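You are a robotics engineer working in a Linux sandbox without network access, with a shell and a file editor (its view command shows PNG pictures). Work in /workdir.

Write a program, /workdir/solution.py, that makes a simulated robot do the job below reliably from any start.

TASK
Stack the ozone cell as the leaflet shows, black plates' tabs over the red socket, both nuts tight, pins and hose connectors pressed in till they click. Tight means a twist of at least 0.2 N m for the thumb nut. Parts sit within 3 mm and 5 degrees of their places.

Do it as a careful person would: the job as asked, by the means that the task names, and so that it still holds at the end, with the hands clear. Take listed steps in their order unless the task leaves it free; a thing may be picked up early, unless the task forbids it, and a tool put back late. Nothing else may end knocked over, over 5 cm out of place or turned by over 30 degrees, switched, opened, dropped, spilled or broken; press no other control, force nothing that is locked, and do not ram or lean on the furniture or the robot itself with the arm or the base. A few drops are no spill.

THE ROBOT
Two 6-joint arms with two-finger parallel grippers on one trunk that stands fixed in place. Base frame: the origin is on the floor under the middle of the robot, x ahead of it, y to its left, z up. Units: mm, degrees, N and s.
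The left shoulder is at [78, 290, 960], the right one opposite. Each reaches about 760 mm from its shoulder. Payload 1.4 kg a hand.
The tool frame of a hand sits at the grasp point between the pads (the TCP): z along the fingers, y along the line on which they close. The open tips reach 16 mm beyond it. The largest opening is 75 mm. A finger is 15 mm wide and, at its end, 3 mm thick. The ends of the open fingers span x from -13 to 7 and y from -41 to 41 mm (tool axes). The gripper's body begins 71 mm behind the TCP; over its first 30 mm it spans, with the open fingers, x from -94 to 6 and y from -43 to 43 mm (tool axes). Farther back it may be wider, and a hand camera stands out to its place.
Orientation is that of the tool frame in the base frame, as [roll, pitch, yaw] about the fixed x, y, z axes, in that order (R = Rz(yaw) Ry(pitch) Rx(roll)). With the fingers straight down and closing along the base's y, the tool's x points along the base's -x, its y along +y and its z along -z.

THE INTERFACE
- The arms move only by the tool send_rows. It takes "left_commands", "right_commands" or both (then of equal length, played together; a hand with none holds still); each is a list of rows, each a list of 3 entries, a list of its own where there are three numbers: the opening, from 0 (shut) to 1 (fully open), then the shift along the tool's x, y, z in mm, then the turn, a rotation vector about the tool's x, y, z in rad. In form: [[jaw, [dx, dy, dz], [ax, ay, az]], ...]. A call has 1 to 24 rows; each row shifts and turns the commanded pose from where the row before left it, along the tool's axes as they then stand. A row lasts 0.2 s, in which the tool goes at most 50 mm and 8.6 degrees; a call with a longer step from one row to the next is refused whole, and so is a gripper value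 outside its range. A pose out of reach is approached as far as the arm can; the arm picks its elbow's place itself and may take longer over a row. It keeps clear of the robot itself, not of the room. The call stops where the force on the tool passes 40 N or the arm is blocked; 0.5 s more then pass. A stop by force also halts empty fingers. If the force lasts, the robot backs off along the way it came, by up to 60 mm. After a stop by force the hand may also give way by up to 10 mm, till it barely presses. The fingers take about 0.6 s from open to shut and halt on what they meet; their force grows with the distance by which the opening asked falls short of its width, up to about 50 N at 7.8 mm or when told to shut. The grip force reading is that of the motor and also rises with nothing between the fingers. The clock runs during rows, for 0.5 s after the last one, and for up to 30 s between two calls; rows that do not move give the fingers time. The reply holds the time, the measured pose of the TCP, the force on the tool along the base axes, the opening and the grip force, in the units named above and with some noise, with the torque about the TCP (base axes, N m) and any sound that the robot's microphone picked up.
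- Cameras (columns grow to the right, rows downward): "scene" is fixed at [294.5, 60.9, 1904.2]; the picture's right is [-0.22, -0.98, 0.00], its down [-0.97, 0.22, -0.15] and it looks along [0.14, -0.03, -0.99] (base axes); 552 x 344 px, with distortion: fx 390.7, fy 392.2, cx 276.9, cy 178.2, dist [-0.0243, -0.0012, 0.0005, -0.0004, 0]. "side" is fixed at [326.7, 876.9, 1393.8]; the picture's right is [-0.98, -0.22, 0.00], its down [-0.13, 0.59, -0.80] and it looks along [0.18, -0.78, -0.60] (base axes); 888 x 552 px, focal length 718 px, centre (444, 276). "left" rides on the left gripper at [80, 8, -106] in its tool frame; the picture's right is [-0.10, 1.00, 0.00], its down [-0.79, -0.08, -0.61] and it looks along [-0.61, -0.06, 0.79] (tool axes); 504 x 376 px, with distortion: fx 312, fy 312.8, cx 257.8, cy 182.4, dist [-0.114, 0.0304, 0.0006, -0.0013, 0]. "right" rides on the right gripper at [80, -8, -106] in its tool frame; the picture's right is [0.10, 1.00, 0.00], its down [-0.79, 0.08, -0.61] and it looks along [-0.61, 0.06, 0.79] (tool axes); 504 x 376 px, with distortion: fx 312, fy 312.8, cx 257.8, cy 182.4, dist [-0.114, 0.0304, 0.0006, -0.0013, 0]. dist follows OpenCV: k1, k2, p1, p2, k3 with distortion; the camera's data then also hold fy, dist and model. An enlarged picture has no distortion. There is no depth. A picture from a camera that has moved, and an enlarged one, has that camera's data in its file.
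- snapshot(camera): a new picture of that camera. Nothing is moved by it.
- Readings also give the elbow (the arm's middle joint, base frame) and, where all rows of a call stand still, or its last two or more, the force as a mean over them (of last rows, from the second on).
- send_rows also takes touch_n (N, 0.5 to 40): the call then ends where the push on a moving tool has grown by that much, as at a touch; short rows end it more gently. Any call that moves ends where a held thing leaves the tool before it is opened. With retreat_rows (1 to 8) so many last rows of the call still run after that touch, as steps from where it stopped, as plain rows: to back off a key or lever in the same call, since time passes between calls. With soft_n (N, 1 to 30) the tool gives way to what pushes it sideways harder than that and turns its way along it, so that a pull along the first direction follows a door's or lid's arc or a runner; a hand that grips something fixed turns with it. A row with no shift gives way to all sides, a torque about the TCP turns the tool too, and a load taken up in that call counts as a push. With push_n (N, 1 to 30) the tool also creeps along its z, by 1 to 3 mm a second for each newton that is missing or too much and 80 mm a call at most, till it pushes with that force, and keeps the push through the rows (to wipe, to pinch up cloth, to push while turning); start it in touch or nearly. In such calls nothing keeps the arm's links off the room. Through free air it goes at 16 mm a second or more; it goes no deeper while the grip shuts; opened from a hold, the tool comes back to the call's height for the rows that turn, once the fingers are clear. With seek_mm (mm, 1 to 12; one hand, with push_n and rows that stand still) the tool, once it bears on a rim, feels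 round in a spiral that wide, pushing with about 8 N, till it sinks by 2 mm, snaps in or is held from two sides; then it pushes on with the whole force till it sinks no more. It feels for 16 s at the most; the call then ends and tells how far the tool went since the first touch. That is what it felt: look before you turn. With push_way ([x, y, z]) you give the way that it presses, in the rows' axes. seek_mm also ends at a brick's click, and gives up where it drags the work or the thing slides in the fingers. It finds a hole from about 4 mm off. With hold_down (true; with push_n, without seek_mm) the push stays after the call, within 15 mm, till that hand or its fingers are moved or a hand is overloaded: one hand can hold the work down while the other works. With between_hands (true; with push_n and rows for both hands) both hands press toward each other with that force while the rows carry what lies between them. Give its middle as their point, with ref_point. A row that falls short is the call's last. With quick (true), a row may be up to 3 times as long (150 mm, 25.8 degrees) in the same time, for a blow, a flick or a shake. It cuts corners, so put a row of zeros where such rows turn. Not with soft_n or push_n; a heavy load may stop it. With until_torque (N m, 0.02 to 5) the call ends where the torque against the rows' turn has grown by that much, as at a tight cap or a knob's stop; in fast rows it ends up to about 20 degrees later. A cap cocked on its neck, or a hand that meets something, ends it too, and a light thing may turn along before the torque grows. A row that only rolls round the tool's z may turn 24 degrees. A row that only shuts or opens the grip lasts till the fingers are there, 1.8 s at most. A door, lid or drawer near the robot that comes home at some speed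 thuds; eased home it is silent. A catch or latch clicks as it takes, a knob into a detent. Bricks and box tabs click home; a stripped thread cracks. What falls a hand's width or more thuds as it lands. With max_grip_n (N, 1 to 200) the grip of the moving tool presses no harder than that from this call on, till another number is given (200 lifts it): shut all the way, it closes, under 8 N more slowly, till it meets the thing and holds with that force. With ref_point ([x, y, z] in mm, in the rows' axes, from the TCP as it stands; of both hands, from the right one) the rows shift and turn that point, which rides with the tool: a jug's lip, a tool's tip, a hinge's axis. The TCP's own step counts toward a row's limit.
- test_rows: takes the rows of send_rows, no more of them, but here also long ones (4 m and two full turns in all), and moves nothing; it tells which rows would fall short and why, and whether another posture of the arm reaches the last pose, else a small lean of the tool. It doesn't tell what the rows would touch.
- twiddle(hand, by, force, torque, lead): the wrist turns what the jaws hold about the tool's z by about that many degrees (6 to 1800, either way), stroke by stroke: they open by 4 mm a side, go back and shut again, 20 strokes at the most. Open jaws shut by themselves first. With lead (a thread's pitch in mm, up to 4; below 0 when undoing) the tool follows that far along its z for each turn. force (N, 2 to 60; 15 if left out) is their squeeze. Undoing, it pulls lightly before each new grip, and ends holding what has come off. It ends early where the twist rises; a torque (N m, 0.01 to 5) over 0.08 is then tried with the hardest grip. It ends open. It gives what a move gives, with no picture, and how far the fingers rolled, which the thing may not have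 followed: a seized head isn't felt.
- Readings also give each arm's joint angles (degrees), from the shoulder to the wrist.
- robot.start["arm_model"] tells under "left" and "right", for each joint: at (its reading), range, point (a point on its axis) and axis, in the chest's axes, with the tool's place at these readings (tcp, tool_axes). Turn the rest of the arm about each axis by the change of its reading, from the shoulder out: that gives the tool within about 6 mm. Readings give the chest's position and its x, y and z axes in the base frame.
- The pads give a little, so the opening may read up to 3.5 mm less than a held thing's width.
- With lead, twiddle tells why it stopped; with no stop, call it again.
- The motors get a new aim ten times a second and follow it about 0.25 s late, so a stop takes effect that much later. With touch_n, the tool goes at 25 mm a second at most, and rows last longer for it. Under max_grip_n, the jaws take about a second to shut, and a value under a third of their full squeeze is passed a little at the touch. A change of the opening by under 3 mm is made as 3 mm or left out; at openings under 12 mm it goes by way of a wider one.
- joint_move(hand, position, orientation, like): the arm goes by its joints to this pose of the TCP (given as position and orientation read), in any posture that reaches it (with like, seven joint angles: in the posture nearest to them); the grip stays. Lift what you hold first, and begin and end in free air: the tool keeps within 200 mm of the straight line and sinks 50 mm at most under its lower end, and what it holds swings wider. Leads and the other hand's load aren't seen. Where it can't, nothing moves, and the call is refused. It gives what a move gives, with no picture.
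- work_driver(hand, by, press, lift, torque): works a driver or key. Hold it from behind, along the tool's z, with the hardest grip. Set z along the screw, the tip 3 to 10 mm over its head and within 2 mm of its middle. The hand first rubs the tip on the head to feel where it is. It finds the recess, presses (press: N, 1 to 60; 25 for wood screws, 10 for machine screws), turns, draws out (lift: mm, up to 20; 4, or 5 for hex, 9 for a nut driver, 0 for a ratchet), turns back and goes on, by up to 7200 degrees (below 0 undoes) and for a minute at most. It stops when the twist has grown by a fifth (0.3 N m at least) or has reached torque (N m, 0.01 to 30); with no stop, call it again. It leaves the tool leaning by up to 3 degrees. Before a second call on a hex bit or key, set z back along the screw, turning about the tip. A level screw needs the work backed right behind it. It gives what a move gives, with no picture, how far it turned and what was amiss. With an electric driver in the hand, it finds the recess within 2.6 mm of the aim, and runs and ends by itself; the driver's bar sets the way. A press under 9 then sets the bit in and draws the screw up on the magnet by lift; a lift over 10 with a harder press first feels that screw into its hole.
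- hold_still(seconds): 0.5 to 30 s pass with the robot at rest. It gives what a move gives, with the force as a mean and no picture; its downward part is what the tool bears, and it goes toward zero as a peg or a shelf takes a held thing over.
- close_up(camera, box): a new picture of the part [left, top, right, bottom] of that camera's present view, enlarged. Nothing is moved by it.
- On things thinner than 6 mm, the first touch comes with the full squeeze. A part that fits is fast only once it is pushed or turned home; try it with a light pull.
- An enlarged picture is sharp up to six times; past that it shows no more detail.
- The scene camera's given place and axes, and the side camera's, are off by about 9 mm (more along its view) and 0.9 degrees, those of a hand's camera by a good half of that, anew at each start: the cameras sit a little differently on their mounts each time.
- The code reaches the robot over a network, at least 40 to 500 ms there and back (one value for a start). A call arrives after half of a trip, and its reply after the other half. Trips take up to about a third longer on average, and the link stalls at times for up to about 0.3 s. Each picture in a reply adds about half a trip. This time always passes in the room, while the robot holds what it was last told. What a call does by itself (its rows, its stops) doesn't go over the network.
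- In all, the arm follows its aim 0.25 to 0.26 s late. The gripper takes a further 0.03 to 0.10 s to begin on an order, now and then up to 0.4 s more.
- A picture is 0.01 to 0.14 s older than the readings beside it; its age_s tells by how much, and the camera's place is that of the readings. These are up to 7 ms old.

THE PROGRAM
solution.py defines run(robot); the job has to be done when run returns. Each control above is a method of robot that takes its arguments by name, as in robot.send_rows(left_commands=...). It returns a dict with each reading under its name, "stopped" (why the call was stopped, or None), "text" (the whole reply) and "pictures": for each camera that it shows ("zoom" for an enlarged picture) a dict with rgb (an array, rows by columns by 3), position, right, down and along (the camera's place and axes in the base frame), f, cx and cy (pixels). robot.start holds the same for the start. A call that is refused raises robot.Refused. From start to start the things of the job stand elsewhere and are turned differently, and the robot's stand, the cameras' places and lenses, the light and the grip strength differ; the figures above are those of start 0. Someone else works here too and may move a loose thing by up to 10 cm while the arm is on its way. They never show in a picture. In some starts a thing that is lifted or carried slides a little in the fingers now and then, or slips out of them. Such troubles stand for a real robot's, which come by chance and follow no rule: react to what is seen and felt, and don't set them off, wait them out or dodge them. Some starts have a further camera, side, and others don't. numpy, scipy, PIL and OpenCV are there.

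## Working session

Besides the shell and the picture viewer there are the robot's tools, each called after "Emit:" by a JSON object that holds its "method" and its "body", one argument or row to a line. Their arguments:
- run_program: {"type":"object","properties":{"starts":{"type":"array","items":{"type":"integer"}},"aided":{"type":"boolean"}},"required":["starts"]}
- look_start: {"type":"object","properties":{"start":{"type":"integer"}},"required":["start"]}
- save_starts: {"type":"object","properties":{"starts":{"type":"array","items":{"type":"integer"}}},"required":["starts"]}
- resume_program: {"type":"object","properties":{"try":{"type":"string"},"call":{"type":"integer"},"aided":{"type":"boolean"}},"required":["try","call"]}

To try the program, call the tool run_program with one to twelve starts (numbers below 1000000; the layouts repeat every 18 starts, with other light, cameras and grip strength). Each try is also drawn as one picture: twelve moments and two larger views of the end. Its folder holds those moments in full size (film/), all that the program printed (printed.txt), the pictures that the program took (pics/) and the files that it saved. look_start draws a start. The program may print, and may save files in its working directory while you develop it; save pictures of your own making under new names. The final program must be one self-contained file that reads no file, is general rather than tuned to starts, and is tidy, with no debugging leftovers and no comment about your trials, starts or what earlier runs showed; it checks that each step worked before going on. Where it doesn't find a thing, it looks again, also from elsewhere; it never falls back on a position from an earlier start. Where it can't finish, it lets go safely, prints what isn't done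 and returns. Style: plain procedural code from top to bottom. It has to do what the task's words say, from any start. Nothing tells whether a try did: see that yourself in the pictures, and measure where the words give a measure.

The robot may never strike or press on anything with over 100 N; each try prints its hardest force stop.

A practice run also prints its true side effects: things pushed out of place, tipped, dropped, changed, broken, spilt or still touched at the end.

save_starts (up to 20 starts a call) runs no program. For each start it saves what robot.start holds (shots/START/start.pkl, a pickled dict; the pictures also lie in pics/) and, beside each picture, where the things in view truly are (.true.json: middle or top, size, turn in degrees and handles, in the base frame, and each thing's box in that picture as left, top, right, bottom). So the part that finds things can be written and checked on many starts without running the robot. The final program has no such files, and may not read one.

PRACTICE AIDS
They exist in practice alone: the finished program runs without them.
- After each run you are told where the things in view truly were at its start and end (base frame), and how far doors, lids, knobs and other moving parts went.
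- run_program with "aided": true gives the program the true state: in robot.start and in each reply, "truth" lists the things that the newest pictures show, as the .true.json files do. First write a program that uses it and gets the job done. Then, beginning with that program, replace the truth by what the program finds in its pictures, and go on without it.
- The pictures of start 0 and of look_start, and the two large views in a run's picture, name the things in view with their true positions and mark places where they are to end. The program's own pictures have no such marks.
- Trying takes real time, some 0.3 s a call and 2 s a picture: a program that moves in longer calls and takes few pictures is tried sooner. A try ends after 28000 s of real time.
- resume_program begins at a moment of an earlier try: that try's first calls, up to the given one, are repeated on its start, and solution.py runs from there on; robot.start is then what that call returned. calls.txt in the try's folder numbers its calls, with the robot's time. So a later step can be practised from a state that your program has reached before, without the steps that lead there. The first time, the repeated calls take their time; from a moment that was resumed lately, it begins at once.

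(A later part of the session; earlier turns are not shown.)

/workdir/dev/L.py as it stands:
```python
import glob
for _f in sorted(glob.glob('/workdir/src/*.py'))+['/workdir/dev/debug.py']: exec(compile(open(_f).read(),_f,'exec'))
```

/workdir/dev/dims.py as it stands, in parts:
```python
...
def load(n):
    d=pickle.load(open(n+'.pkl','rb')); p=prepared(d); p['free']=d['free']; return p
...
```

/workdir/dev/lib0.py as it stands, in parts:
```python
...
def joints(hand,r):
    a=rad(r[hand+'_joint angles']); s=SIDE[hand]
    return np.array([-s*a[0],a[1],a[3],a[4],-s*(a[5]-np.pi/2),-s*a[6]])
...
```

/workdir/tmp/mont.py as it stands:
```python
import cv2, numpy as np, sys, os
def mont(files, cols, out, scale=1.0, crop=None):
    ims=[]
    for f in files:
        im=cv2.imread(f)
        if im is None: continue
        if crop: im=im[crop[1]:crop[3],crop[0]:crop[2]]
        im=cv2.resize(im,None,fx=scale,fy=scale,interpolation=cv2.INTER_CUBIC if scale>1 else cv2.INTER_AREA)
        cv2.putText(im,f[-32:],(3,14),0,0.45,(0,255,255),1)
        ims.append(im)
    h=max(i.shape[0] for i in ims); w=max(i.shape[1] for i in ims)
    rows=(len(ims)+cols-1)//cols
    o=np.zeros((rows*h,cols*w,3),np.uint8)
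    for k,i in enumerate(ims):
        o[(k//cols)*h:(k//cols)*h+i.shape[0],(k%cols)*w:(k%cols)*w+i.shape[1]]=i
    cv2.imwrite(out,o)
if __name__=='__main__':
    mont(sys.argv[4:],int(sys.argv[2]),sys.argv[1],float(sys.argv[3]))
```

```bash
cd /workdir && awk '/ CK 15 /{f=1} f' runs/042_start58/log.txt | cut -c1-200 | head -120
```

```text
756 CK 15 clock 1885.9 real 2065
763 TEXT left hand out of reach, approached as far as the arm can: row 18 (row 18: the arm would meet the robot's body; short by 4.0 mm and 1.0 degrees)
763 TROUBLE the left arm was stopped: it fell short
783 inspect connector (0.58 0.43 0.55 0.37) [303.6 -77.1 748. ] [-0.9 0.4 0. ] <p783>
788 inspect connector (0.64 0.40 0.58 0.35) [572.3 -248. 748. ] [-0.5 -0.9 0. ] <p788>
788 move 16 connector [572.3 -248. 748. ] r[w16 -24/-15>65/0 d0]
793 look connector (0.53 374 0.42) [571.8 -248.3 748. ] <p793>
800 down 0.57 [0. -1.2 0.6] (0.80 -0.50 4.10)
808 base (end plate base) (0.67 179 4.25) [-0.8 0.2 0.5 2.1 -2.2 2.7] <p808>
809 held connector (0.62 0.62) 515 [1.8 0.1 1.1 0.2 0.3 -0.4] 14.5
809 near <p809>
810 over [23.9 2. 106.4] tilt[0. -0.5] F[-0.3 -0.5 1.3] 
817 land 0 0.00 0.00 0.37 [20.3 -0.8 74. ] tilt[0.3 0.5] F[0.1 -0.5 1.2] 14.5
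818 push 3 [19.4 -1.4 72.8] tilt[0.2 0.3] F[0.5 -0.1 2.2]
819 push 6 [20.1 0.1 68.9] tilt[0.3 -0. ] F[0. -1.2 4.8]
820 push 8 [20.1 0.9 63.4] tilt[0.3 -0.2] F[0.5 -1.1 7.2]
821 push 0 [19.6 -2. 67.1] tilt[-0.2 0.6] F[-0.8 0.6 2.7]
822 push 6 [19.3 -1.4 65.2] tilt[0.1 0.1] F[1.9 -0.5 3.8]
823 TEXT stopped in row 5 (right hand): the arm was blocked; the commanded pose is now the measured one
825 left False [446.6 162.3 807.6] 
825 press connector 3.01 l[w12 5/0>5/0 d0]
835 look connector (0.64 273 0.64) [446.4 161.5 808. ] <p835>
840 down -3.50 [-1.7 -1. -3.5] (-1.40 0.60 0.50)
841 gripped [19. 1.6 64.8] tilt[0. 0.5] F[-0.4 0.3 1.4] 
842 push 4 [17.3 2.9 64.4] tilt[-0.2 -0.1] F[1.3 1.5 4.1]
843 push 8 [17.3 2.9 64.1] tilt[-0.1 0.1] F[-0.2 0.1 10.7]
844 push 11 [17.7 3. 63.8] tilt[-0.1 0.2] F[0.6 -0.3 12. ]
845 push 14 [17.2 3.3 63.5] tilt[-0.1 0.1] F[0.6 -1.5 15. ]
846 push 17 [17.4 3.4 62.7] tilt[-0.1 0.1] F[-0.4 -0.4 18.4]
847 push 20 [18.2 3.3 61.8] tilt[-0.2 -0. ] F[-0.9 -0.4 21.2]
848 push 23 [17.9 4.3 60.7] tilt[-0.2 -0.1] F[0.7 0.8 23.2]
849 push 26 [18.4 6.1 58.4] tilt[-0.4 -0.6] F[0.2 0.6 26.5]
850 push 29 [19. 7.5 54.7] tilt[-0.5 -0.8] F[0.1 -0.6 29. ]
851 push 0 [17.5 2. 61.9] tilt[-0.3 0.6] F[1.2 1.8 5. ]
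853 left False [446.5 162.8 807.6] 
853 TROUBLE the connector has not clicked
867 press connector 3.01 l[w12 5/0>5/0 d0]
874 look connector (0.62 271 0.38) [446.3 162.3 807.6] <p874>
877 down 0.30 [-0.3 -1.8 0.3] (-0.60 -0.20 1.00)
878 gripped [21. -0.6 64.1] tilt[-0.4 0. ] F[-0.3 0.2 2.4] 
879 push 4 [19.5 -0.2 64.2] tilt[-0.4 0.1] F[-0.9 -3.2 3.3]
880 push 8 [19.4 0.1 63.7] tilt[-0.2 0.4] F[0.8 -0.7 5.6]
881 push 11 [19.3 0.5 63.3] tilt[-0.2 0.3] F[-0.1 0.6 8.8]
882 push 14 [19.8 0.3 62.6] tilt[-0.2 0.2] F[0.3 -0.1 11.4]
883 push 17 [19.3 0.7 61.4] tilt[-0.2 0.2] F[0.6 -0.9 15.7]
884 TEXT heard: snap
884 push 20 [20.1 0.9 56.9] tilt[-0.4 -0.2] F[0.5 0.2 18.2]
885 push 0 [20. -0.5 58.8] tilt[-0.4 0.2] F[-0.9 -1.4 2.3]
887 left True [446.4 162.9 804.6] 
887 CK 16 clock 2200.1 real 2417
887 move 17 connector [303.3 -76.8 748. ] r[w10 5/0>5/0 d0]@575,-371,748
896 look connector (0.55 359 0.73) [303.4 -76.9 747.9] <p896>
903 down 12.7 [1.1 1. 12.7] (0.50 0.20 1.20)
903 TROUBLE the fingers do not get down beside the connector
916 move 17 connector [303.4 -76.9 747.9] r[w10 5/0>5/0 d0]@575,-371,748
922 look connector (0.53 333 0.28) [303.3 -76.9 747.9] <p922>
931 down 12.5 [-2.2 -2.1 12.5] (-0.40 -1.00 2.00)
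931 TROUBLE the fingers do not get down beside the connector
944 move 17 connector [303.3 -76.9 747.9] l[w10 -5/0>-5/0 d0]@344,17,748
950 look connector (0.61 291 0.84) [303.4 -76.9 747.9] <p950>
954 down 0.13 [-2.2 1.2 0.1] (-0.40 2.20 2.00)
960 base () (0.61 291 0.84) [0. -0.2 0.4 -2.2 -0.5 -0.6] <p960>
961 held connector (0.70 0.73) 232 [-4.5 -0. 1.1 -0. -0.3 0.1] 8.60
961 near <p961>
965 move 17 connector [349.9 21. 748. ] r[w16 45/0>-45/0 d0]
974 look connector (0.00 0 0.00) [349.9 21. 748. ] <p974>
974 TROUBLE the connector is not where it was
994 inspect connector (0.71 0.42 0.65 0.36) [348.1 19.4 748. ] [-0.9 -0.5 0. ] <p994>
994 move 17 connector [348.1 19.4 748. ] r[w16 45/0>-45/0 d0]
1004 look connector (0.00 0 0.00) [348.1 19.4 748. ] <p1004>
1004 TROUBLE the connector is not where it was
1024 inspect connector (0.70 0.44 0.64 0.34) [347.8 18.8 748. ] [-0.9 -0.5 0. ] <p1024>
1024 move 17 connector [347.8 18.8 748. ] r[w16 30/0>-60/0 d0]
1034 look connector (0.78 51 0.20) [347.9 19.6 748. ] <p1034>
1043 down 19.5 [0.1 -0.9 19.5] (1.00 -1.60 0.90)
1043 TROUBLE the fingers do not get down beside the connector
1056 move 17 connector [347.9 19.6 748. ] r[w16 30/0>-60/0 d0]
1062 look connector (0.94 63 0.15) [347.9 19.6 748. ] <p1062>
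1071 down 18.2 [-0.7 -1.6 18.2] (-0.20 -1.50 -0.30)
1071 TROUBLE the fingers do not get down beside the connector
```

```bash
cd /workdir && cat src/40_motion.py; cat dev/j1.py; python3 tmp/mont.py tmp/a.png 3 0.8 runs/042_start58/p896.jpg runs/042_start58/p974.jpg runs/042_start58/p1034.jpg runs/042_start66/p1170.jpg runs/042_start66/p1081.jpg runs/042_start66/p1059.jpg
```

```text
# ---------------------------------------------------------------- moving the arms

# How far friction keeps a moving joint behind its aim, how far off it can hold a resting one,
# and how stiff the joints are (N mm per rad).
FRICTION = rad([0.18, 0.75, 0.25, 0.22, 0.22, 0.24])
STICTION = rad([0.3, 0.9, 0.75, 0.5, 0.45, 0.4])
STIFFNESS = np.array([80e3, 80e3, 80e3, 10e3, 10e3, 10e3])
# Joints come to rest most evenly when they always make their last motion the same way.
LAST_WAY = np.array([1, 1, 1, -1, 1, 1])
SHOULDER = np.eye(6)[1]


def call(name, **arguments):
    S['reply'] = getattr(S['robot'], name)(**arguments)
    heard = ' '.join(line for line in S['reply']['text'].split('\n') if 'heard' in line)
    S['snaps'] += heard.count('snap') + heard.count('click') - heard.count('pop')
    return S['reply']


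def reading(hand):
    reply = S['reply']
    R = Rotation.from_euler('xyz', reply[hand + '_orientation'], degrees=True).as_matrix()
    return pose(R, reply[hand + '_position'])


def read_joints(hand):
    q = inverse(hand, reading(hand))
    if np.isnan(q).any():
        a, s = rad(S['reply'][hand + '_joint angles']), SIDE[hand]
        q = np.array([-s * a[0], a[1], a[3], a[4], -s * (a[5] - np.pi / 2), -s * a[6]])
    return q


def offsets(hand):
    """How far the joints truly stand from their readings."""
    x = S['x'][ARM[hand]['slot']:][:12]
    return x[:6] + x[6:]


def shift_of(hand):
    """How far the shoulder truly stands from its given place."""
    return S['x'][ARM[hand]['slot'] + 12:][:3]


def true_pose(hand, q):
    return shifted(forward(hand, q + offsets(hand)), shift_of(hand))


def true_joints(hand, T):
    """The readings at which the tool truly has this pose, or these poses; NaN where out of reach."""
    return inverse(hand, pose(p=-shift_of(hand)) @ T) - offsets(hand)


def tool(hand):
    """Where the tool truly is."""
    return true_pose(hand, read_joints(hand))


def aim(hand):
    """Where the tool is truly meant to be."""
    return true_pose(hand, ARM[hand]['q'])


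def joints_for(hand, T):
    q = true_joints(hand, T)
    if not ((q > JOINT_LOW) & (q < JOINT_HIGH)).all():
        raise Trouble('a pose is out of reach')
    return q


def width(hand):
    return S['reply'][hand + '_grip_width']


def resync(hand):
    ARM[hand].update(q=read_joints(hand), sent=reading(hand), way=np.zeros(6), push=np.zeros(6))


def rows_to(hand, q):
    """Rows that take the arm on to the joint aim q, making up for sag and friction."""
    arm, rows = ARM[hand], []
    arm['way'] = np.clip(arm['way'] + 4 * (q - arm['q']) / FRICTION, -1, 1)
    arm['q'] = q
    goal = forward(hand, q + arm['trim'] + arm['push'] + FRICTION * arm['way'])
    whole = twist(inv(arm['sent']) @ goal)
    for left in range(int(max(norm(whole[:3]) / 49, deg(norm(whole[3:])) / 8.4)) + 1, 0, -1):
        # The robot takes rows to 0.1 mm and 0.01 degrees; what is cut off goes into the next row.
        move = twist(inv(arm['sent']) @ goal) / left
        move = np.r_[move[:3].round(1), rad(deg(move[3:]).round(2))]
        rows.append([arm['jaw'], move[:3].tolist(), move[3:].tolist()])
        arm['sent'] = nudged(arm['sent'], move)
    return rows


def play(hand, path, pace=1.0, **options):
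    """Send the arm through joint aims, in rows short enough."""
    rows = []
    for q in path:
        last = ARM[hand]['q']
        a, b = forward(hand, last), forward(hand, q)
        n = int(max(norm((b - a)[:3, 3]) / 42, deg(np.abs(q - last).max()) / 7, deg(norm(twist(inv(a) @ b)[3:])) / 7) / pace) + 1
        for k in range(1, n + 1):
            rows += rows_to(hand, last + (q - last) * k / n)
    for i in range(0, len(rows), 24):
        send(hand, rows[i:i + 24], **options)


def send(hand, rows, **options):
    reply = call('send_rows', **{hand + '_commands': rows}, **options)
    stopped = reply['stopped'] or 'short' in reply['text'] and 'it fell short'
    if stopped:
        resync(hand)
        raise Stopped(f'the {hand} arm was stopped: {stopped}')


def passable(hand, path):
    """Whether the robot finds these joint aims clear of its own body."""
    poses = [ARM[hand]['sent']] + [forward(hand, q) for q in path]
    moves = [twist(inv(a) @ b) for a, b in zip(poses, poses[1:])]
    rows = [[ARM[hand]['jaw'], move[:3].tolist(), move[3:].tolist()] for move in moves]
    return 'short' not in S['robot'].test_rows(**{hand + '_commands': rows})['text']


def jaws(hand, opening, force=200):
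    ARM[hand]['jaw'] = float(np.clip(opening / 75, 0, 1))
    send(hand, [[ARM[hand]['jaw'], [0, 0, 0], [0, 0, 0]]], max_grip_n=force)
    return width(hand)


def line(hand, T, step=8.0):
    """Go straight to T in steps of about so many mm, slowing down at the end."""
    A = aim(hand)
    way, turn = (T - A)[:3, 3], rotvec(A[:3, :3].T @ T[:3, :3])
    n = int(max(norm(way) / step, deg(norm(turn)) / 5)) + 1
    speeds = np.r_[np.ones(n), 0.7, 0.45, 0.25, 0.1, 0]
    play(hand, [joints_for(hand, pose(A[:3, :3] @ rotm(turn * s), A[:3, 3] + way * s))
                for s in np.cumsum(speeds) / speeds.sum()])


def retrim(hand, share=1.0, most=2 * STICTION):
    """Aim further by what the joints now fall short."""
    arm = ARM[hand]
    arm['trim'] = np.clip(arm['trim'] + share * (arm['q'] - read_joints(hand)), -most, most)


def swung(hand, q, dz):
    """These joints with only the shoulder turned, so that the tool rises by about dz."""
    return q - SHOULDER * dz / reach_to(hand, forward(hand, q)[:3, 3])


def risen(hand, q, dz):
    """These joints with the tool straight higher by dz where the arm reaches that, else swung higher."""
    up = true_joints(hand, raised(true_pose(hand, q), dz))
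    return up if (up > JOINT_LOW + rad([3, 3, 8, 3, 3, 3])).all() and (up < JOINT_HIGH - rad(3)).all() else swung(hand, q, dz)


def rise(hand, dz, step=8.0):
    q, n = ARM[hand]['q'], int(dz / step) + 1
    top = risen(hand, q, dz)
    play(hand, [q + (top - q) * min(k / n, 1) for k in range(1, n + 3)])


def landing_miss(hand, T, points):
    """By how much points that ride with the tool would miss their places at T, if only the shoulder went on."""
    q, goal = read_joints(hand), apply(T, points)
    for _ in range(2):
        q = swung(hand, q, (goal - apply(true_pose(hand, q), points))[:, 2].mean())
    return (apply(true_pose(hand, q), points) - goal)[:, :2]


def hover(hand, T, height, points, tolerance, tries=6):
    """Come to rest so that the shoulder alone, going down by height, takes the tool to T."""
    q = swung(hand, joints_for(hand, T), height)
    back = q - 2 * STICTION * LAST_WAY
    for k in range(tries):
        play(hand, [back] * 3 + [q + (back - q) * (1 - s) ** 2 for s in np.arange(1, 13) / 12] + [q], pace=0.4)
        miss = norm(landing_miss(hand, T, points), axis=1).max()
        if miss < tolerance * (1 + 0.15 * k) and abs((q - read_joints(hand))[1]) < rad(0.5):
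            break
        retrim(hand, 0.9 if k == 0 else 0.6)
    return miss


def sink(hand, depth, step=2.0):
    """Go down by the shoulder alone."""
    q, n = ARM[hand]['q'], int(depth / step) + 1
    play(hand, [swung(hand, q, -depth * min(k / n, 1)) for k in range(1, n + 2)])


def bear_down(hand, q, force, point):
    """Aim the joints beyond q, so that this point of the tool presses down with about this force."""
    arm, rows = ARM[hand], []
    lever = true_pose(hand, q)[:3, :3] @ point
    start, before = arm['q'], arm['push']
    after = -force * carried(jacobian(hand, q + offsets(hand)), lever)[2] / STIFFNESS
    for share in (0.4, 0.8, 1, 1, 1):
        arm['push'] = before + share * (after - before)
        rows += rows_to(hand, start + share * (q - start))
    send(hand, rows)
exec(open('/workdir/dev/L.py').read())
import sys
np.set_printoptions(precision=2,suppress=True,linewidth=200)
J=pickle.load(open(f'runs/{sys.argv[1]}/joints.pkl','rb'))
for a,b in zip(sys.argv[2::2],sys.argv[3::2]):
  for n,h,q,trim,way,push,r,F,M,w,held in J:
    if int(a)<=n<=int(b): T=forward(h,r); print(n,h[0],'lag',deg(q-r),'q6 %.0f lean %.0f'%(deg(r[5]),deg(np.arccos(-T[2,2]))),F,M,w)
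  print()
```

```bash
cd /workdir && cat src/50_seeing.py
```

```text
# ---------------------------------------------------------------- keeping track of arms, cameras and things

# One Kalman filter holds the error of the overhead camera, each arm's fixed joint offsets, the part
# of them that changes with posture, its shoulder's shift, and each thing's pose (in base axes).
FIXED_SD = rad([1, 1.2, 1.5, 4, 3, 4])
DRIFT_SD = rad([0.2, 0.3, 0.3, 0.35, 0.35, 0.35])
PLAY_SD = rad([0.1, 0.05, 0.05, 0.06, 0.06, 0.1])
FIT_SD = np.r_[0.2, 0.2, 0.4, rad([0.25, 0.2, 0.12])]
RESTING = np.r_[0.4, rad([0.3, 0.3])]
OCCLUDERS = [[[7, 0, 17.5], [-10, 0, 17.5], [8.5, 3.5, 16], [-10, 3.5, 16], [9, 7.5, -14], [9, 0, -14],
              [-29, 0, -14], [-29, 7.5, -14]],
             [[9, 7.5, -14], [9, 0, -14], [-29, 0, -14], [-29, 7.5, -14], [9, 27, -56], [9, 0, -56],
              [-60, 0, -56], [-60, 27, -56]],
             [[9, 27, -56], [9, 0, -56], [-60, 0, -56], [-60, 27, -56], [9, 40, -75], [-95, 40, -69],
              [-95, 0, -69], [9, 0, -75]]]


def new_slot(sd):
    slot = len(S['x'])
    S['x'], S['P'] = np.r_[S['x'], np.zeros(len(sd))], np.pad(S['P'], (0, len(sd)))
    S['P'][slot:, slot:] = np.diag(np.square(sd))
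    return slot


def set_pose(thing, T, shift, turn=5.0, resting=RESTING):
    """Start afresh with a thing's pose, known to within shift mm and turn degrees."""
    i = slice(thing['slot'], thing['slot'] + 6)
    S['P'][i, :] = S['P'][:, i] = 0
    S['P'][i, i] = np.diag(np.square(np.r_[shift, shift, resting, rad(turn)]))
    thing['T'] = T


def add_thing(kind, T, shift, turn=5.0):
    thing = {'kind': kind, 'shape': SHAPE[kind], 'slot': new_slot(np.ones(6)), 'state': 'loose', 'doubtful': False,
             'failed': []}
    set_pose(thing, T, shift, turn)
    THINGS.append(thing)
    return thing


def things(*kinds, state=None):
    return [t for t in THINGS if t['kind'] in kinds and state in (None, t['state'])]


def moved_by(T, x):
    return pose(rotm(x[3:]) @ T[:3, :3], T[:3, 3] + x[:3])


def loosen(thing, sd):
    """A thing may have moved by about this much; a held one in the tool's axes, about the TCP."""
    i = slice(thing['slot'], thing['slot'] + 6)
    S['P'][i, i] += np.diag(np.square(sd))


def unsettle(shift, turn):
    """The base may have slid by about so many mm and degrees, with all that is on it."""
    base = things('base')[0]
    J = np.zeros((len(S['x']), 3))
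    for t in [base] + [t for t in THINGS if t['state'] in ('standing', 'set')]:
        J[t['slot'] + np.array([0, 1, 5]), [0, 1, 2]] = 1
        J[t['slot']:t['slot'] + 3, 2] = np.cross(UP, (t['T'] - base['T'])[:3, 3])
    S['P'] += J @ np.diag(np.square([shift, shift, rad(turn)])) @ J.T


def tool_motion(hand, q):
    """The tool's true pose, and its motion per unit of each state."""
    J, slot = np.zeros((6, len(S['x']))), ARM[hand]['slot']
    J[:, slot:slot + 15] = np.c_[np.tile(jacobian(hand, q + offsets(hand)), 2), np.eye(6, 3)]
    return true_pose(hand, q), J


def carried(J, arm):
    """The same motions, as seen at a point that lies so far from theirs."""
    return np.r_[J[:3] + np.cross(J[3:].T, arm).T, J[3:]]


def camera_of(pic):
    """The camera's true pose, and its motion per unit of each state."""
    if 'hand' not in pic:
        return moved_by(given_pose(pic), S['x'][:6]), np.eye(6, len(S['x']))
    T, J = tool_motion(pic['hand'], pic['q'])
    C = T @ ARM[pic['hand']]['mount']
    return C, carried(J, (C - T)[:3, 3])


def motion_of(thing):
    """A thing's motion per unit of each state; brings a held thing's pose up to date."""
    if thing['state'] != 'held':
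        return np.eye(6, len(S['x']), thing['slot'])
    T, J = tool_motion(thing['hand'], read_joints(thing['hand']))
    J[:, thing['slot']:thing['slot'] + 6] = np.kron(np.eye(2), T[:3, :3])
    thing['T'] = T @ thing['grip']
    return carried(J, (thing['T'] - T)[:3, 3])


def expected(pic, thing):
    """A thing's pose in the camera, and how it changes (along its own axes) with the states."""
    own, (C, J) = motion_of(thing), camera_of(pic)
    return inv(C) @ thing['T'], np.kron(np.eye(2), thing['T'][:3, :3].T) @ (own - carried(J, (thing['T'] - C)[:3, 3]))


def fit_spread(thing, T):
    """Errors of a fit that its edges don't show; a small thing's distance is the least sure."""
    sight = np.r_[inv(T)[:3, 3], 0, 0, 0] * (0.002 if thing['kind'] in ('base', *FLAT) else 0.008)
    return np.diag(FIT_SD ** 2) + np.outer(sight, sight)


def correct(dx):
    S['x'] = S['x'] + dx
    for t in THINGS:
        step = dx[t['slot']:t['slot'] + 6]
        if t['state'] == 'held':
            t['grip'] = pose(rotm(step[3:]), step[:3]) @ t['grip']
        else:
            t['T'] = moved_by(t['T'], step)


def absorb(pic, thing, seen, H):
    """Correct all states by a thing's pose as fitted in a picture, with information H."""
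    H = np.linalg.solve(np.eye(6) + H @ fit_spread(thing, seen), H)
    dx = np.zeros(len(S['x']))
    for _ in range(3):
        T, J = expected(pic, thing)
        K = S['P'] @ J.T @ np.linalg.solve(np.eye(6) + H @ J @ S['P'] @ J.T, H)
        step = K @ (twist(inv(T) @ seen) + J @ dx) - dx
        correct(step)
        dx += step
    P = S['P'] - K @ J @ S['P']
    S['P'] = (P + P.T) / 2


def absorb_touch(thing, z):
    """Correct all states by knowing that a held thing rests so high over the base."""
    base = things('base')[0]
    J = motion_of(thing)[2] - motion_of(base)[2]
    miss = z - (inv(base['T']) @ thing['T'])[2, 3]
    if abs(miss) < 3:
        K = S['P'] @ J / (J @ S['P'] @ J + 0.4 ** 2)
        correct(K * miss)
        S['P'] -= np.outer(K, J @ S['P'])


def age(hand, q):
    """Let the changing part of an arm's offsets fade with the way it has gone since its last picture."""
    arm = ARM[hand]
    way = norm(q - arm['seen at'])
    keep = np.exp(-way / rad(40))
    i = slice(arm['slot'] + 6, arm['slot'] + 12)
    S['x'][i] *= keep
    S['P'][i, :] *= keep
    S['P'][:, i] *= keep
    S['P'][i, i] += np.diag((1 - keep ** 2) * DRIFT_SD ** 2 + min(1.0, way / rad(0.5)) * PLAY_SD ** 2)
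    arm['seen at'] = q


def photo(hand, centre=None, span=None):
    """A picture from a hand; with a centre, enlarged to about span mm round that point."""
    arm = ARM[hand]
    if centre is None:
        pic = call_camera('snapshot', camera=hand)
    else:
        c = apply(inv(tool(hand) @ arm['mount']), centre)
        h, w = arm['lens']['rgb'].shape[:2]
        half = np.array([w, h]) / 2 * np.clip(span * arm['lens']['f'] / max(c[2], 30) / h, 0.25, 0.9)
        mid = np.clip(pixels(arm['lens'], c), half, [w, h] - half)
        pic = call_camera('close_up', camera=hand, box=[int(v) for v in np.r_[mid - half, mid + half]])
    pic.update(hand=hand, q=read_joints(hand))
    age(hand, pic['q'])
    back = inv(arm['mount'])
    for side in (-1, 1):
        for corners in OCCLUDERS:
            c = apply(back, finger(corners, side, width(hand)))
            c[:, 2] = np.maximum(c[:, 2], 15)
            hull = cv2.convexHull(pixels(pic, c).clip(-3000, 3000).round().astype(np.int32))
            cv2.fillConvexPoly(pic['free'], hull, 0)
    body = pixels(pic, apply(back, [[x, y, z] for x, z in ((10, -66), (-95, -66), (10, -95)) for y in (-60, 0, 60)]))
    cv2.fillConvexPoly(pic['free'], cv2.convexHull(body.clip(-3000, 3000).round().astype(np.int32)), 0)
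    pic['free'] = cv2.erode(pic['free'], np.ones((5, 5), np.uint8))
    return pic


def call_camera(name, **arguments):
    pictures = getattr(S['robot'], name)(**arguments)['pictures']
    return prepared(pictures['zoom' if name == 'close_up' else arguments['camera']])


def set_screens(pic, but):
    """Note which other things may hide edges in this picture."""
    back = inv(camera_of(pic)[0])
    for t in THINGS:
        motion_of(t)
    pic['screens'] = [(t['shape'], back @ t['T']) for t in THINGS
                      if t is not but and t['state'] != 'lost' and norm((t['T'] - but['T'])[:2, 3]) < 200]


def right_colour(pic, thing, T):
    """Whether a flat part, fitted at T, has its colour there: gaskets and plates have the same outline."""
    c = apply(T, [[x, y, THICK[thing['kind']]] for x in range(-66, 67, 12) for y in (-20, 20)])
    uv = pixels(pic, c)
    shows = sample(pic['free'], uv[None])[0] > 0
    for shape, U in pic['screens']:
        shows &= ~hidden(shape, inv(U)[:3, 3], apply(inv(U), c))
    if shows.sum() < 4:
        return True
    red, green, _ = np.median(sample(pic['rgb'], uv[None])[0][shows], axis=0)
    return (red > 1.4 * green) == (thing['kind'] == 'gasket')


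def locate(pic, thing, start=None):
    """Fit a resting thing near where it is expected: the share of its edges found, its pose and the information."""
    set_screens(pic, thing)
    T0, J = expected(pic, thing)
    spread = J @ S['P'] @ J.T + fit_spread(thing, T0)
    sd = np.sqrt(np.diag(spread))
    T = T0 if start is None else start
    upright = int(np.abs(thing['T'][2, :3]).argmax())
    level = [k for k in range(3) if k != upright]
    doubt = sd[level].max() + sd[3:][level].max() * (upright == 2) * norm(middle_of(thing['kind'], np.eye(4)))
    if start is None and doubt * pic['f'] / norm(T0[:3, 3]) > 2.5:
        turn = 0 if upright == 2 and len(turns_of(thing['kind'])) > 2 else 2 * int(min(1.5 * deg(sd[3 + upright]), 7))
        T = search(pic, thing['shape'], T0, min(3 * doubt, 35), turn, axes=level, about=upright)[0]
    T, share, count, H = fit(pic, thing['shape'], T, np.linalg.inv(spread), T0=T0)
    miss = twist(inv(T0) @ T)
    dbg_fit = S['last fit'] = (T, share, count, miss @ np.linalg.solve(spread, miss))
    likely = count >= 20 and miss @ np.linalg.solve(spread, miss) < 50
    return share * (likely and (thing['kind'] not in FLAT or right_colour(pic, thing, T))), T, H


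def observe(pic, thing, least=0.55, start=None):
    """Correct the states by a resting thing, if at least this share of its edges is found; gives the share."""
    share, T, H = locate(pic, thing, start)
    if share < least:
        return 0.0
    absorb(pic, thing, T, H / 2)
    return share


def in_view(pic, thing):
    set_screens(pic, thing)
    T = expected(pic, thing)[0]
    return norm(T[:3, 3]) < 420 and len(edge_points(pic, thing['shape'], T)[0]) > (60 if thing['kind'] in FLAT else 22)


def observe_all(pic, but=None):
    """Correct the states by all resting things in a picture, the large ones first; gives those that were found."""
    top = sorted(things(*FLAT, state='set'), key=lambda t: t['T'][2, 3])[-2:]
    resting = things(*FLAT, state='loose') + top + things('base') + things('nut', 'bush', state='loose')
    return [t for t in resting if t is not but and in_view(pic, t) and observe(pic, t, 0.5 if t['kind'] == 'base' and top else 0.7)]


def likely_poses(pic, shape, T, spread, count):
    """Search the four ways in which a spread of the pose T moves a shape most in the picture; gives the best poses."""
    P, uv, n = edge_points(pic, shape, T, 9)
    root = np.linalg.cholesky(spread)
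    flow = np.array([(pixels(pic, apply(nudged(T, e / 100), P)) - uv).ravel() * 100 for e in root.T])
    ways, sizes, _ = np.linalg.svd(flow, full_matrices=False)
    steps = 4.5 * np.sqrt(len(P)) / sizes[:4]
    grid = np.array(np.meshgrid(*[np.arange(-(3.3 // s), 3.3 // s + 1) * s for s in steps])).reshape(4, -1).T
    grid = grid[norm(grid, axis=1) < 3.6]
    maps = edge_maps(pic['gx'], pic['gy'], pic['free'], 3)
    way = np.round(np.arctan2(n[:, 1], n[:, 0]) * 8 / np.pi).astype(int) % 8
    score = []
    for some in np.array_split(grid, len(grid) // 2000 + 1):
        U = (uv + (some @ ways[:, :4].T @ flow).reshape(len(some), -1, 2)).round().astype(int)
        score += list(maps[way, U[..., 1].clip(0, maps.shape[1] - 1), U[..., 0].clip(0, maps.shape[2] - 1)].mean(1))
    score, poses = np.array(score), []
    for _ in range(count):
        best = grid[score.argmax()]
        poses.append(nudged(T, root @ ways[:, :4] @ best))
        score[norm((grid - best) / steps, axis=1) < 2.5] = 0
    return poses


def get_bearings(pic):
    """With the arm's errors still unknown, find all large things in view as one shape. True where that worked."""
    group = [t for t in things('base', *FLAT, state='loose') if in_view(pic, t)]
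    if not group:
        return False
    lead = max(group, key=lambda t: len(edge_points(pic, t['shape'], expected(pic, t)[0])[0]))
    shape = [('part', t['shape'], inv(lead['T']) @ t['T']) for t in group]
    T0, J = expected(pic, lead)
    spread = J @ S['P'] @ J.T + fit_spread(lead, T0)
    pic['screens'] = []
    fits = []
    for T in likely_poses(pic, shape, T0, spread, 8):
        T, share, count, _ = fit(pic, shape, T, np.linalg.inv(spread), spans=(10, 8, 6, 4, 3, 2), T0=T0)
        if all(right_colour(pic, t, T @ part[2]) for t, part in zip(group, shape) if t['kind'] in FLAT):
            fits.append((share ** 2 * count, T))
    return bool(fits) and observe(pic, lead, 0.65, start=max(fits, key=lambda f: f[0])[1]) > 0


def begin(robot):
    S.clear(), ARM.clear(), THINGS.clear()
    S.update(robot=robot, reply=robot.start, snaps=0, placed={}, x=np.zeros(0), P=np.zeros((0, 0)))
    new_slot(np.r_[8, 8, 12, rad([0.8, 0.8, 0.8])])
    for hand, side in SIDE.items():
        lens = robot.start['pictures'][hand]
        q = read_joints(hand)
        mount = pose((inv(reading(hand)) @ given_pose(lens))[:3, :3], [80, 8 * side, -106.5])
        slot = new_slot(np.r_[FIXED_SD, DRIFT_SD, 6, 6, 6])
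        # The readings are nearly true in position at a working pose, so the shift mostly undoes the offsets there.
        mix = np.eye(len(S['x']))
        mix[slot + 12:, slot:slot + 6] = -jacobian(hand, rad([0, 35, 90, 55, 0, 0]))[:3]
        S['P'] = mix @ S['P'] @ mix.T
        ARM[hand] = {'slot': slot, 'seen at': q, 'jaw': 1.0, 'held': None, 'learnt': False, 'trim': np.zeros(6),
                     'lens': lens, 'mount': fit_mount(prepared(lens), mount, width(hand))[0]}
        resync(hand)
```

View /workdir/tmp/a.png

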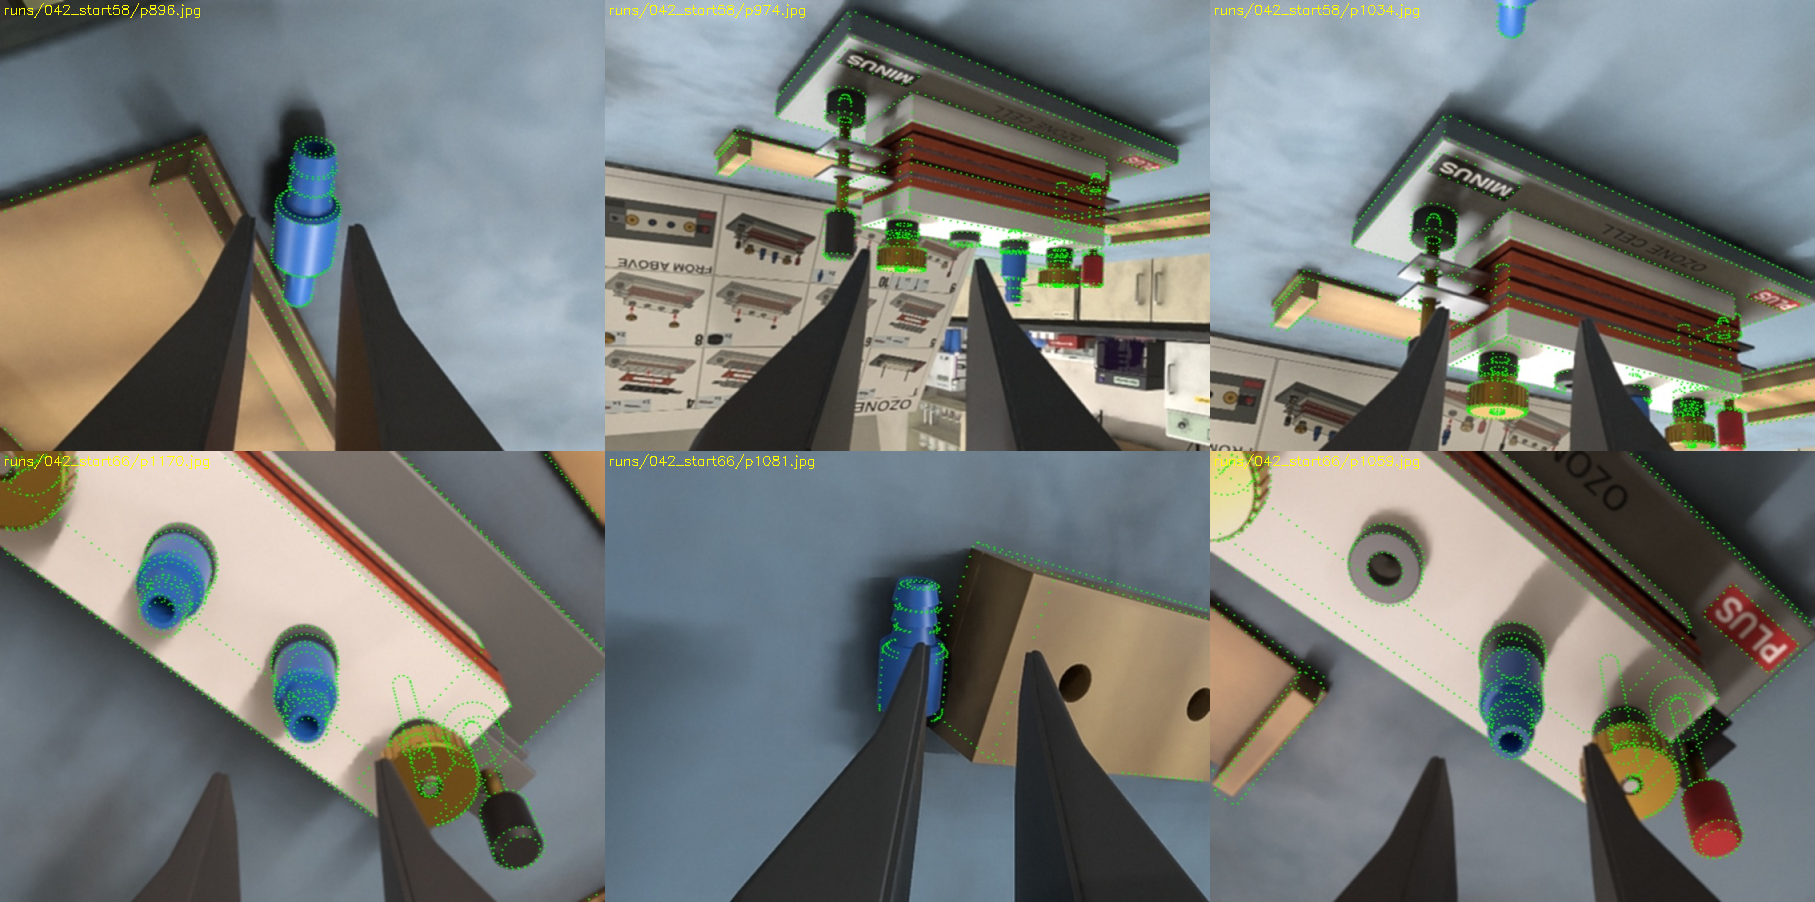

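```bash
cd /workdir && python3 dev/j1.py 042_start58 896 903 1034 1043 | cut -c1-150; python3 - <<'P'
import pickle,numpy as np
np.set_printoptions(precision=1,suppress=True,linewidth=200)
J=pickle.load(open('runs/042_start58/joints.pkl','rb'))
print(J[-1][0])
P
cat src/20_models.py
```

```text
887
# ---------------------------------------------------------------- shapes of the parts

def box(x0, x1, y0, y1, z0, z1, foot=True):
    return 'box', np.array([x0, y0, z0], float), np.array([x1, y1, z1], float), foot


def rod(x, r, z0, z1, foot=True, top=None):
    return 'rod', x, 0.0, r, z0, z1, foot, r if top is None else top


def ring(x, y, r, z):
    return 'ring', x, y, r, z


def frame(x0, x1, y0, y1, z):
    return 'frame', x0, x1, y0, y1, z


FLAT = ('gasket', 'black plate', 'grey plate', 'end plate')
PINS = ('red pin', 'black pin')
PLUGS = PINS + ('connector',)
THICK = dict(zip(FLAT, (5.0, 2.0, 2.0, 12.0)))
STUD_X, SOCKET_X, PORT_X = 62.0, 98.5, 20.0
FEET, BED_Z, STUD_Z, SOCKET_Z = 4.0, 24.0, 94.5, 22.0

PLATE = ([box(-75, 75, -26, 26, 0, 2), box(74, 109, -12, 12, 0, 2), ring(SOCKET_X, 0, 5, 2)]
         + [ring(x, 0, 4, 2) for x in (-STUD_X, STUD_X)]
         + [ring(x, y, 3, 2) for x in (-36, -12, 12, 36) for y in (-8, 8)])
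PIN = [rod(0, 1.8, 0, 2.5, top=3), rod(0, 3, 2.5, 58, False), rod(0, 6, 58, 59.5, top=7.5), rod(0, 7.5, 59.5, 80, False),
       rod(0, 7.5, 80, 82, False, 5.5)]
SHAPE = {
    'gasket': [box(-75, 75, -26, 26, 0, 5), frame(-46, 46, -16, 16, 5),
               ring(STUD_X, 0, 4, 5), ring(-STUD_X, 0, 4, 5)],
    'black plate': PLATE,
    'grey plate': PLATE,
    'end plate': [box(-75, 75, -26, 26, 0, 12)]
    + [s for k in (-1, 1) for s in (ring(k * STUD_X, 0, 4, 12), rod(k * PORT_X, 9, 12, 18),
                                    ring(k * PORT_X, 0, 4.3, 18))],
    'base': [box(-119.4, 119.4, -49.7, 49.7, 0, 10), box(-75, 75, -26, 26, 10, BED_Z)]
    + [s for k in (-1, 1) for s in (rod(k * STUD_X, 3, BED_Z, 77), rod(k * STUD_X, 3, 77, 93, False),
                                    rod(k * STUD_X, 3, 93, STUD_Z, False, 2), rod(k * SOCKET_X, 10, 10, SOCKET_Z),
                                    ring(k * SOCKET_X, 0, 3.2, SOCKET_Z),
                                    frame(k * SOCKET_X - 18, k * SOCKET_X + 18, 29, 43, 10.2))],
    'bush': [rod(0, 8.8, 0, 9.9), ring(0, 0, 3.6, 10)],
    'nut': [rod(0, 8, 0, 5.2), rod(0, 13, 5.2, 15.3), rod(0, 13, 15.3, 16, False, 12.4), ring(0, 0, 3.2, 16)],
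    'red pin': PIN,
    'black pin': PIN,
    'connector': [rod(0, 3, 0, 1.3, top=4), rod(0, 4, 1.3, 14, False), rod(0, 7, 14, 15, top=8), rod(0, 8, 15, 31, False),
                  rod(0, 8, 31, 32, False, 7), rod(0, 5, 32, 37.2, False), rod(0, 5.6, 37.2, 42.3, top=4.6),
                  rod(0, 5.6, 42.3, 47.5, top=4.6), ring(0, 0, 3, 47.5)],
    'stack': [box(-75, 75, -26, 26, 0, 75), box(-109, 109, -12, 12, 0, 52)],
    'holder': [box(-100, 100, -22.5, 22.5, 0, 35)],
    'rack': [box(-59, 59, -156, 156, 0, 5), box(-59, -49, -156, 156, 5, 17), box(49, 59, -156, 156, 5, 17)],
    'small rack': [box(-59, 59, -32, 32, 0, 5), box(-59, -49, -32, 32, 5, 17), box(49, 59, -32, 32, 5, 17)],
}

# Corners of a finger: x, thickness outward from the pad, z.
FINGER = np.array([[6, 0, 16], [7.4, 1.9, 14.6], [8.3, 6.4, -13.5], [7.6, 24.9, -55],
                   [-8.7, 0, 16.8], [-36.3, 0, -30]])
FINGER_EDGES = [(0, 1), (1, 2), (2, 3), (0, 4), (4, 5)]


def finger(points, side, width):
    return np.asarray(points, float) * [1, side, 1] + [0, side * width / 2, 0]


def segment(a, b, step):
    a, b = np.array(a, float), np.array(b, float)
    n = max(1, int(norm(b - a) / step))
    return a + np.outer((np.arange(n) + 0.5) / n, b - a), np.tile(unit(b - a), (n, 1))


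def circle(x, y, r, z, step):
    n = max(12, int(3 * np.pi * r / step))
    a = np.arange(n) * 2 * np.pi / n
    return (np.c_[x + r * np.cos(a), y + r * np.sin(a), np.full(n, z)],
            np.c_[-np.sin(a), np.cos(a), np.zeros(n)])


def hidden(shape, eye, P, grow=-0.3):
    """Which of the points P lie behind the shape's solids as seen from the eye."""
    d = P - eye
    d = np.where(np.abs(d) < 1e-9, 1e-9, d)
    end = 1 - 0.6 / norm(d, axis=1)
    out = np.zeros(len(P), bool)
    for s in shape:
        if s[0] == 'part':
            back = inv(s[2])
            out |= hidden(s[1], apply(back, eye), apply(back, P), grow)
            continue
        if s[0] == 'box':
            a, b = (s[1] - grow - eye) / d, (s[2] + grow - eye) / d
            t0, t1 = np.minimum(a, b).max(1), np.maximum(a, b).min(1)
        elif s[0] == 'rod':
            o = eye[:2] - s[1:3]
            A, B = (d[:, :2] ** 2).sum(1), d[:, :2] @ o
            root = np.sqrt(np.maximum(B * B - A * (o @ o - (min(s[3], s[7]) + grow) ** 2), 0))
            a, b = (s[4] - grow - eye[2]) / d[:, 2], (s[5] + grow - eye[2]) / d[:, 2]
            t0 = np.maximum((-B - root) / A, np.minimum(a, b))
            t1 = np.minimum((-B + root) / A, np.maximum(a, b))
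        else:
            continue
        out |= (t0 < t1) & (t0 < end) & (t1 > 0)
    return out


def outline(shape, eye, step):
    """Points and tangents along those edges of a shape that the eye sees."""
    E = []
    for s in shape:
        if s[0] == 'part':
            P, t = outline(s[1], apply(inv(s[2]), eye), step)
            E.append((apply(s[2], P), t @ s[2][:3, :3].T))
        elif s[0] == 'line':
            E.append(segment(s[1], s[2], step))
        elif s[0] == 'ring':
            E.append(circle(*s[1:], step))
        elif s[0] == 'frame':
            _, x0, x1, y0, y1, z = s
            c = [(x0, y0, z), (x1, y0, z), (x1, y1, z), (x0, y1, z)]
            E += [segment(c[i - 1], c[i], step) for i in range(4)]
        elif s[0] == 'box':
            (x0, y0, z0), (x1, y1, z1) = s[1], s[2]
            c = [(x0, y0), (x1, y0), (x1, y1), (x0, y1)]
            faces = [eye[1] < y0, eye[0] > x1, eye[1] > y1, eye[0] < x0]
            for i in range(4):
                a, b = c[i], c[(i + 1) % 4]
                E.append(segment((*a, z1), (*b, z1), step))
                if faces[i] and s[3]:
                    E.append(segment((*a, z0), (*b, z0), step))
                if (faces[i] or faces[i - 1]) and z1 - z0 > 6:
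                    E.append(segment((*a, z0), (*a, z1), step))
        else:
            _, x, y, r0, z0, z1, foot, r1 = s
            for r, z, cap in [(r1, z1, eye[2] > z1)] + [(r0, z0, eye[2] < z0)] * foot:
                P, t = circle(x, y, r, z, step)
                m = cap | (((eye[:2] - P[:, :2]) * (P[:, :2] - [x, y])).sum(1) > 0)
                E.append((P[m], t[m]))
            o = eye[:2] - [x, y]
            graze = (r0 + (r1 - r0) * (eye[2] - z0) / (z1 - z0)) / max(norm(o), 1e-6)
            if abs(graze) < 0.95:
                for a in np.arctan2(o[1], o[0]) + np.array([1, -1]) * np.arccos(graze):
                    E.append(segment([x, y, z0] + r0 * heading(a), [x, y, z1] + r1 * heading(a), step))
    P, t = (np.concatenate(a) for a in zip(*E))
    m = ~hidden(shape, eye, P)
    return P[m], t[m]
```

```bash
cd /workdir && sed -n '820,826p;888,904p' runs/042_start58/calls.txt | cut -c1-260; python3 dev/j1.py 042_start58 815 830 | cut -c1-150; sed -n 1,110p src/75_fitting.py
```

```text
820 2051.2 s send_rows
821 2053.0 s send_rows
822 2054.8 s send_rows
823 2057.1 s send_rows
824 2058.3 s send_rows
825 2061.2 s send_rows
826 2061.7 s test_rows
888 2221.3 s test_rows
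889 2226.9 s send_rows
890 2228.7 s send_rows
891 2229.9 s send_rows
892 2230.2 s test_rows
893 2235.8 s send_rows
894 2238.2 s send_rows
895 2238.4 s snapshot
896 2239.0 s close_up
897 2243.4 s send_rows
898 2247.6 s send_rows
899 2250.6 s send_rows
900 2253.0 s send_rows
901 2255.3 s send_rows
902 2257.7 s send_rows
903 2260.2 s send_rows
904 2263.1 s send_rows
815 r lag [-0.04  0.07 -0.35  0.06 -0.12 -0.23] q6 10 lean 68 [1.0, -0.5, 0.6] [0.02, 0.01, 0.0] 14.5
816 r lag [ 0.04  0.01 -0.05  0.15  0.13  0.37] q6 10 lean 68 [-0.6, -0.1, 0.8] [-0.04, 0.0, 0.03] 14.5
817 r lag [ 0.09  0.19 -0.04  0.3   0.21  0.38] q6 10 lean 68 [0.5, 0.1, 1.2] [-0.02, 0.01, 0.03] 14.5
818 r lag [ 0.18 -0.06 -0.14  0.16  0.34  0.23] q6 10 lean 68 [0.1, 0.5, 2.2] [0.02, -0.08, -0.02] 14.5
819 r lag [ 0.06 -0.36 -0.01 -0.01  0.42 -0.06] q6 10 lean 68 [1.2, 0.0, 4.8] [0.07, -0.15, -0.01] 14.5
820 r lag [ 0.09 -0.44 -0.21  0.23  0.73  0.02] q6 10 lean 67 [1.1, 0.5, 7.2] [0.11, -0.08, 0.02] 14.5
821 r lag [ 0.21  0.54 -0.43  0.39  0.34  0.22] q6 10 lean 68 [-0.6, -0.8, 2.7] [-0.03, 0.01, 0.05] 14.5
822 r lag [ 0.16 -0.05 -0.24  0.19  0.66  0.12] q6 10 lean 68 [0.5, 1.9, 3.8] [0.11, -0.09, -0.01] 14.5
823 r lag [ 0.09  0.29 -0.29  0.41  0.4   0.36] q6 9 lean 68 [-1.5, -1.7, 2.4] [0.0, 0.01, 0.01] 14.5
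824 r lag [ 0.07 -0.01  0.01 -0.03  0.48  0.03] q6 9 lean 68 [-0.1, 0.6, 0.2] [0.02, -0.06, 0.01] 30.5
825 r lag [ 0.04 -0.33  0.16 -0.18  0.46  0.09] q6 9 lean 68 [0.1, 0.0, -1.2] [0.02, 0.0, 0.02] 30.5
827 r lag [-56.69 -19.18   5.98  41.12 -11.96  -2.95] q6 3 lean 30 [0.6, -0.5, -0.3] [-0.02, -0.04, 0.0] 30.5
828 r lag [-2.21  0.09  2.63 -1.24 -1.32 -0.81] q6 1 lean 2 [0.9, -1.8, 0.5] [0.02, 0.06, -0.01] 30.5
829 l lag [ 1.48  1.25 -0.4  -0.05  0.31  0.88] q6 -1 lean 1 [0.7, -0.5, -0.3] [0.0, 0.0, 0.01] 27.2

# ---------------------------------------------------------------- putting parts in their places

LEDGE_Z = 77.0


def base_pose():
    return things('base')[0]['T']


def height_of(T):
    return (inv(base_pose()) @ T)[2, 3]


def held_height(hand):
    return height_of(tool(hand) @ ARM[hand]['held']['grip'])


def place_for(move):
    return move['spot']['host']['T'] @ move['place']


def tool_over(move, z, dx=0.0, dy=0.0, turn=0.0):
    """The tool pose that holds the part over its place at height z, shifted along the base's axes and turned."""
    T = place_for(move)
    T = shifted(T, base_pose()[:3, :3] @ [dx, dy, z - height_of(T)]) @ pose(rz(turn))
    return T @ inv(ARM[move['hand']]['held']['grip'])


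def look_at_work(hand, slipped=False):
    """Find the base and the part in the fingers; True where the part shows."""
    thing = ARM[hand]['held']
    loosen(thing, np.r_[0.4, 0.1, 0.4, rad([0.3, 1, 0.3])])
    if slipped:
        loosen(thing, [3, 0.7, 3, 0.15 if thing['kind'] == 'gasket' else 0.03, 0.1, 0.02])
    pic = photo(hand)
    seen = observe_all(pic)
    dbg('base', [t['kind'] for t in seen], S['last fit'][1:], deg(offsets(hand)), pic=pic)
    motion_of(thing)
    if thing['kind'] in PINS and slipped:
        pic = photo(hand, thing['T'][:3, 3], 40)
        measure(pic, thing, [pose(ry(rad(a))) for a in np.arange(-12, 12.1, 2)], 1.0)
        dbg('tip', pic=pic)
    if thing['kind'] not in FLAT:
        pic = photo(hand, middle_of(thing['kind'], thing['T']), 105 if thing['kind'] in PINS else 70)
    found = measure(pic, thing, slips_of(thing) * slipped, min(0.9, thing['share'] - 0.04))
    dbg('near', pic=pic)
    return found


def view_of_place(move, z):
    """A tool pose near the one over the place from which the camera sees the base past the part."""
    hand, over = move['hand'], tool_over(move, z)
    if ARM[hand]['held']['kind'] in FLAT:
        return ([T for T in (tool_over(move, z, 0, dy) for dy in (50, -50)) if np.isfinite(strain(hand, T))] + [over])[0]
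    mount, maps = ARM[hand]['mount'], height_maps()
    back = -unit((over @ mount)[:3, 2] * [1, 1, 0])
    target = apply(base_pose(), [0.6 * (inv(base_pose()) @ place_for(move))[0, 3], 0, 60])
    excess = max(deg(np.arcsin(-over[2, 0])) - 30, 0)
    ways = [(d, up, a) for d in range(0, 151, 30) for up in (0, 25) for a in np.arange(0, excess + 1, 10)]
    views = np.array([shifted(over @ pose(ry(rad(a))), back * d + UP * up) for d, up, a in ways])
    rows = np.array([pixels(ARM[hand]['lens'], apply(inv(T @ mount), target))[1] for T in views])
    room = headroom(maps, views, *hand_points(hand, width(hand)))[1]
    cost = np.maximum(70 - rows, 0) + np.array(ways) @ [0.07, 0.04, -0.5] + strain(hand, views) / 5 + 1000 * (room < 5)
    return views[cost.argmin()]


def bring_over(move, z):
    """Carry the held part to height z over its place, and look at both on the way."""
    hand = move['hand']
    thing = ARM[hand]['held']
    view = view_of_place(move, z)
    travel(hand, joints_for(hand, view))
    hover(hand, view, 0, np.zeros((1, 3)), 99, tries=1)
    still_held(hand)
    if not look_at_work(hand, True):
        raise Trouble(f'the {thing["kind"]} does not show in the fingers')
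    if thing['kind'] not in FLAT:
        line(hand, tool_over(move, z), 15)


def off_place(move, q):
    """How far the held part is from its place along the base's x and y, at these joint readings."""
    T = true_pose(move['hand'], q) @ ARM[move['hand']]['held']['grip']
    return (T - place_for(move))[:3, 3] @ base_pose()[:3, :2]


def likeliest(move, misses, capture):
    """Where to try next, by the spread of the estimate and by the tries that bore on a rim."""
    host = move['spot']['host']
    J = motion_of(ARM[move['hand']]['held']) - carried(motion_of(host), (place_for(move) - host['T'])[:3, 3])
    J = base_pose()[:3, :2].T @ J[:3]
    grid = np.mgrid[-7:7.1:0.25, -7:7.1:0.25].transpose(1, 2, 0)
    chance = (1 + (grid @ np.linalg.inv(J @ S['P'] @ J.T + 0.6 * np.eye(2)) * grid).sum(-1) / 4) ** -3
    for q in misses:
        chance *= 1 - 0.9 * np.exp(-(norm(grid - off_place(move, q), axis=-1) / capture) ** 4)
    return grid.reshape(-1, 2)[cv2.GaussianBlur(chance, (0, 0), 2.4 * capture).argmax()]


def push_on(move, forces):
    """Press the held part down harder and harder and follow it as it sinks; True where it snaps in."""
    hand, before = move['hand'], S['snaps']
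    tip, offset = ARM[hand]['held']['grip'][:3, 3], off_place(move, read_joints(hand))
    try:
        for force in [*forces, 0]:
            force *= S['snaps'] == before
            bear_down(hand, joints_for(hand, tool_over(move, held_height(hand), *offset)), force, tip)
            dbg('push', force, where(hand))
            if force == 0:
                break
    except Stopped:
```

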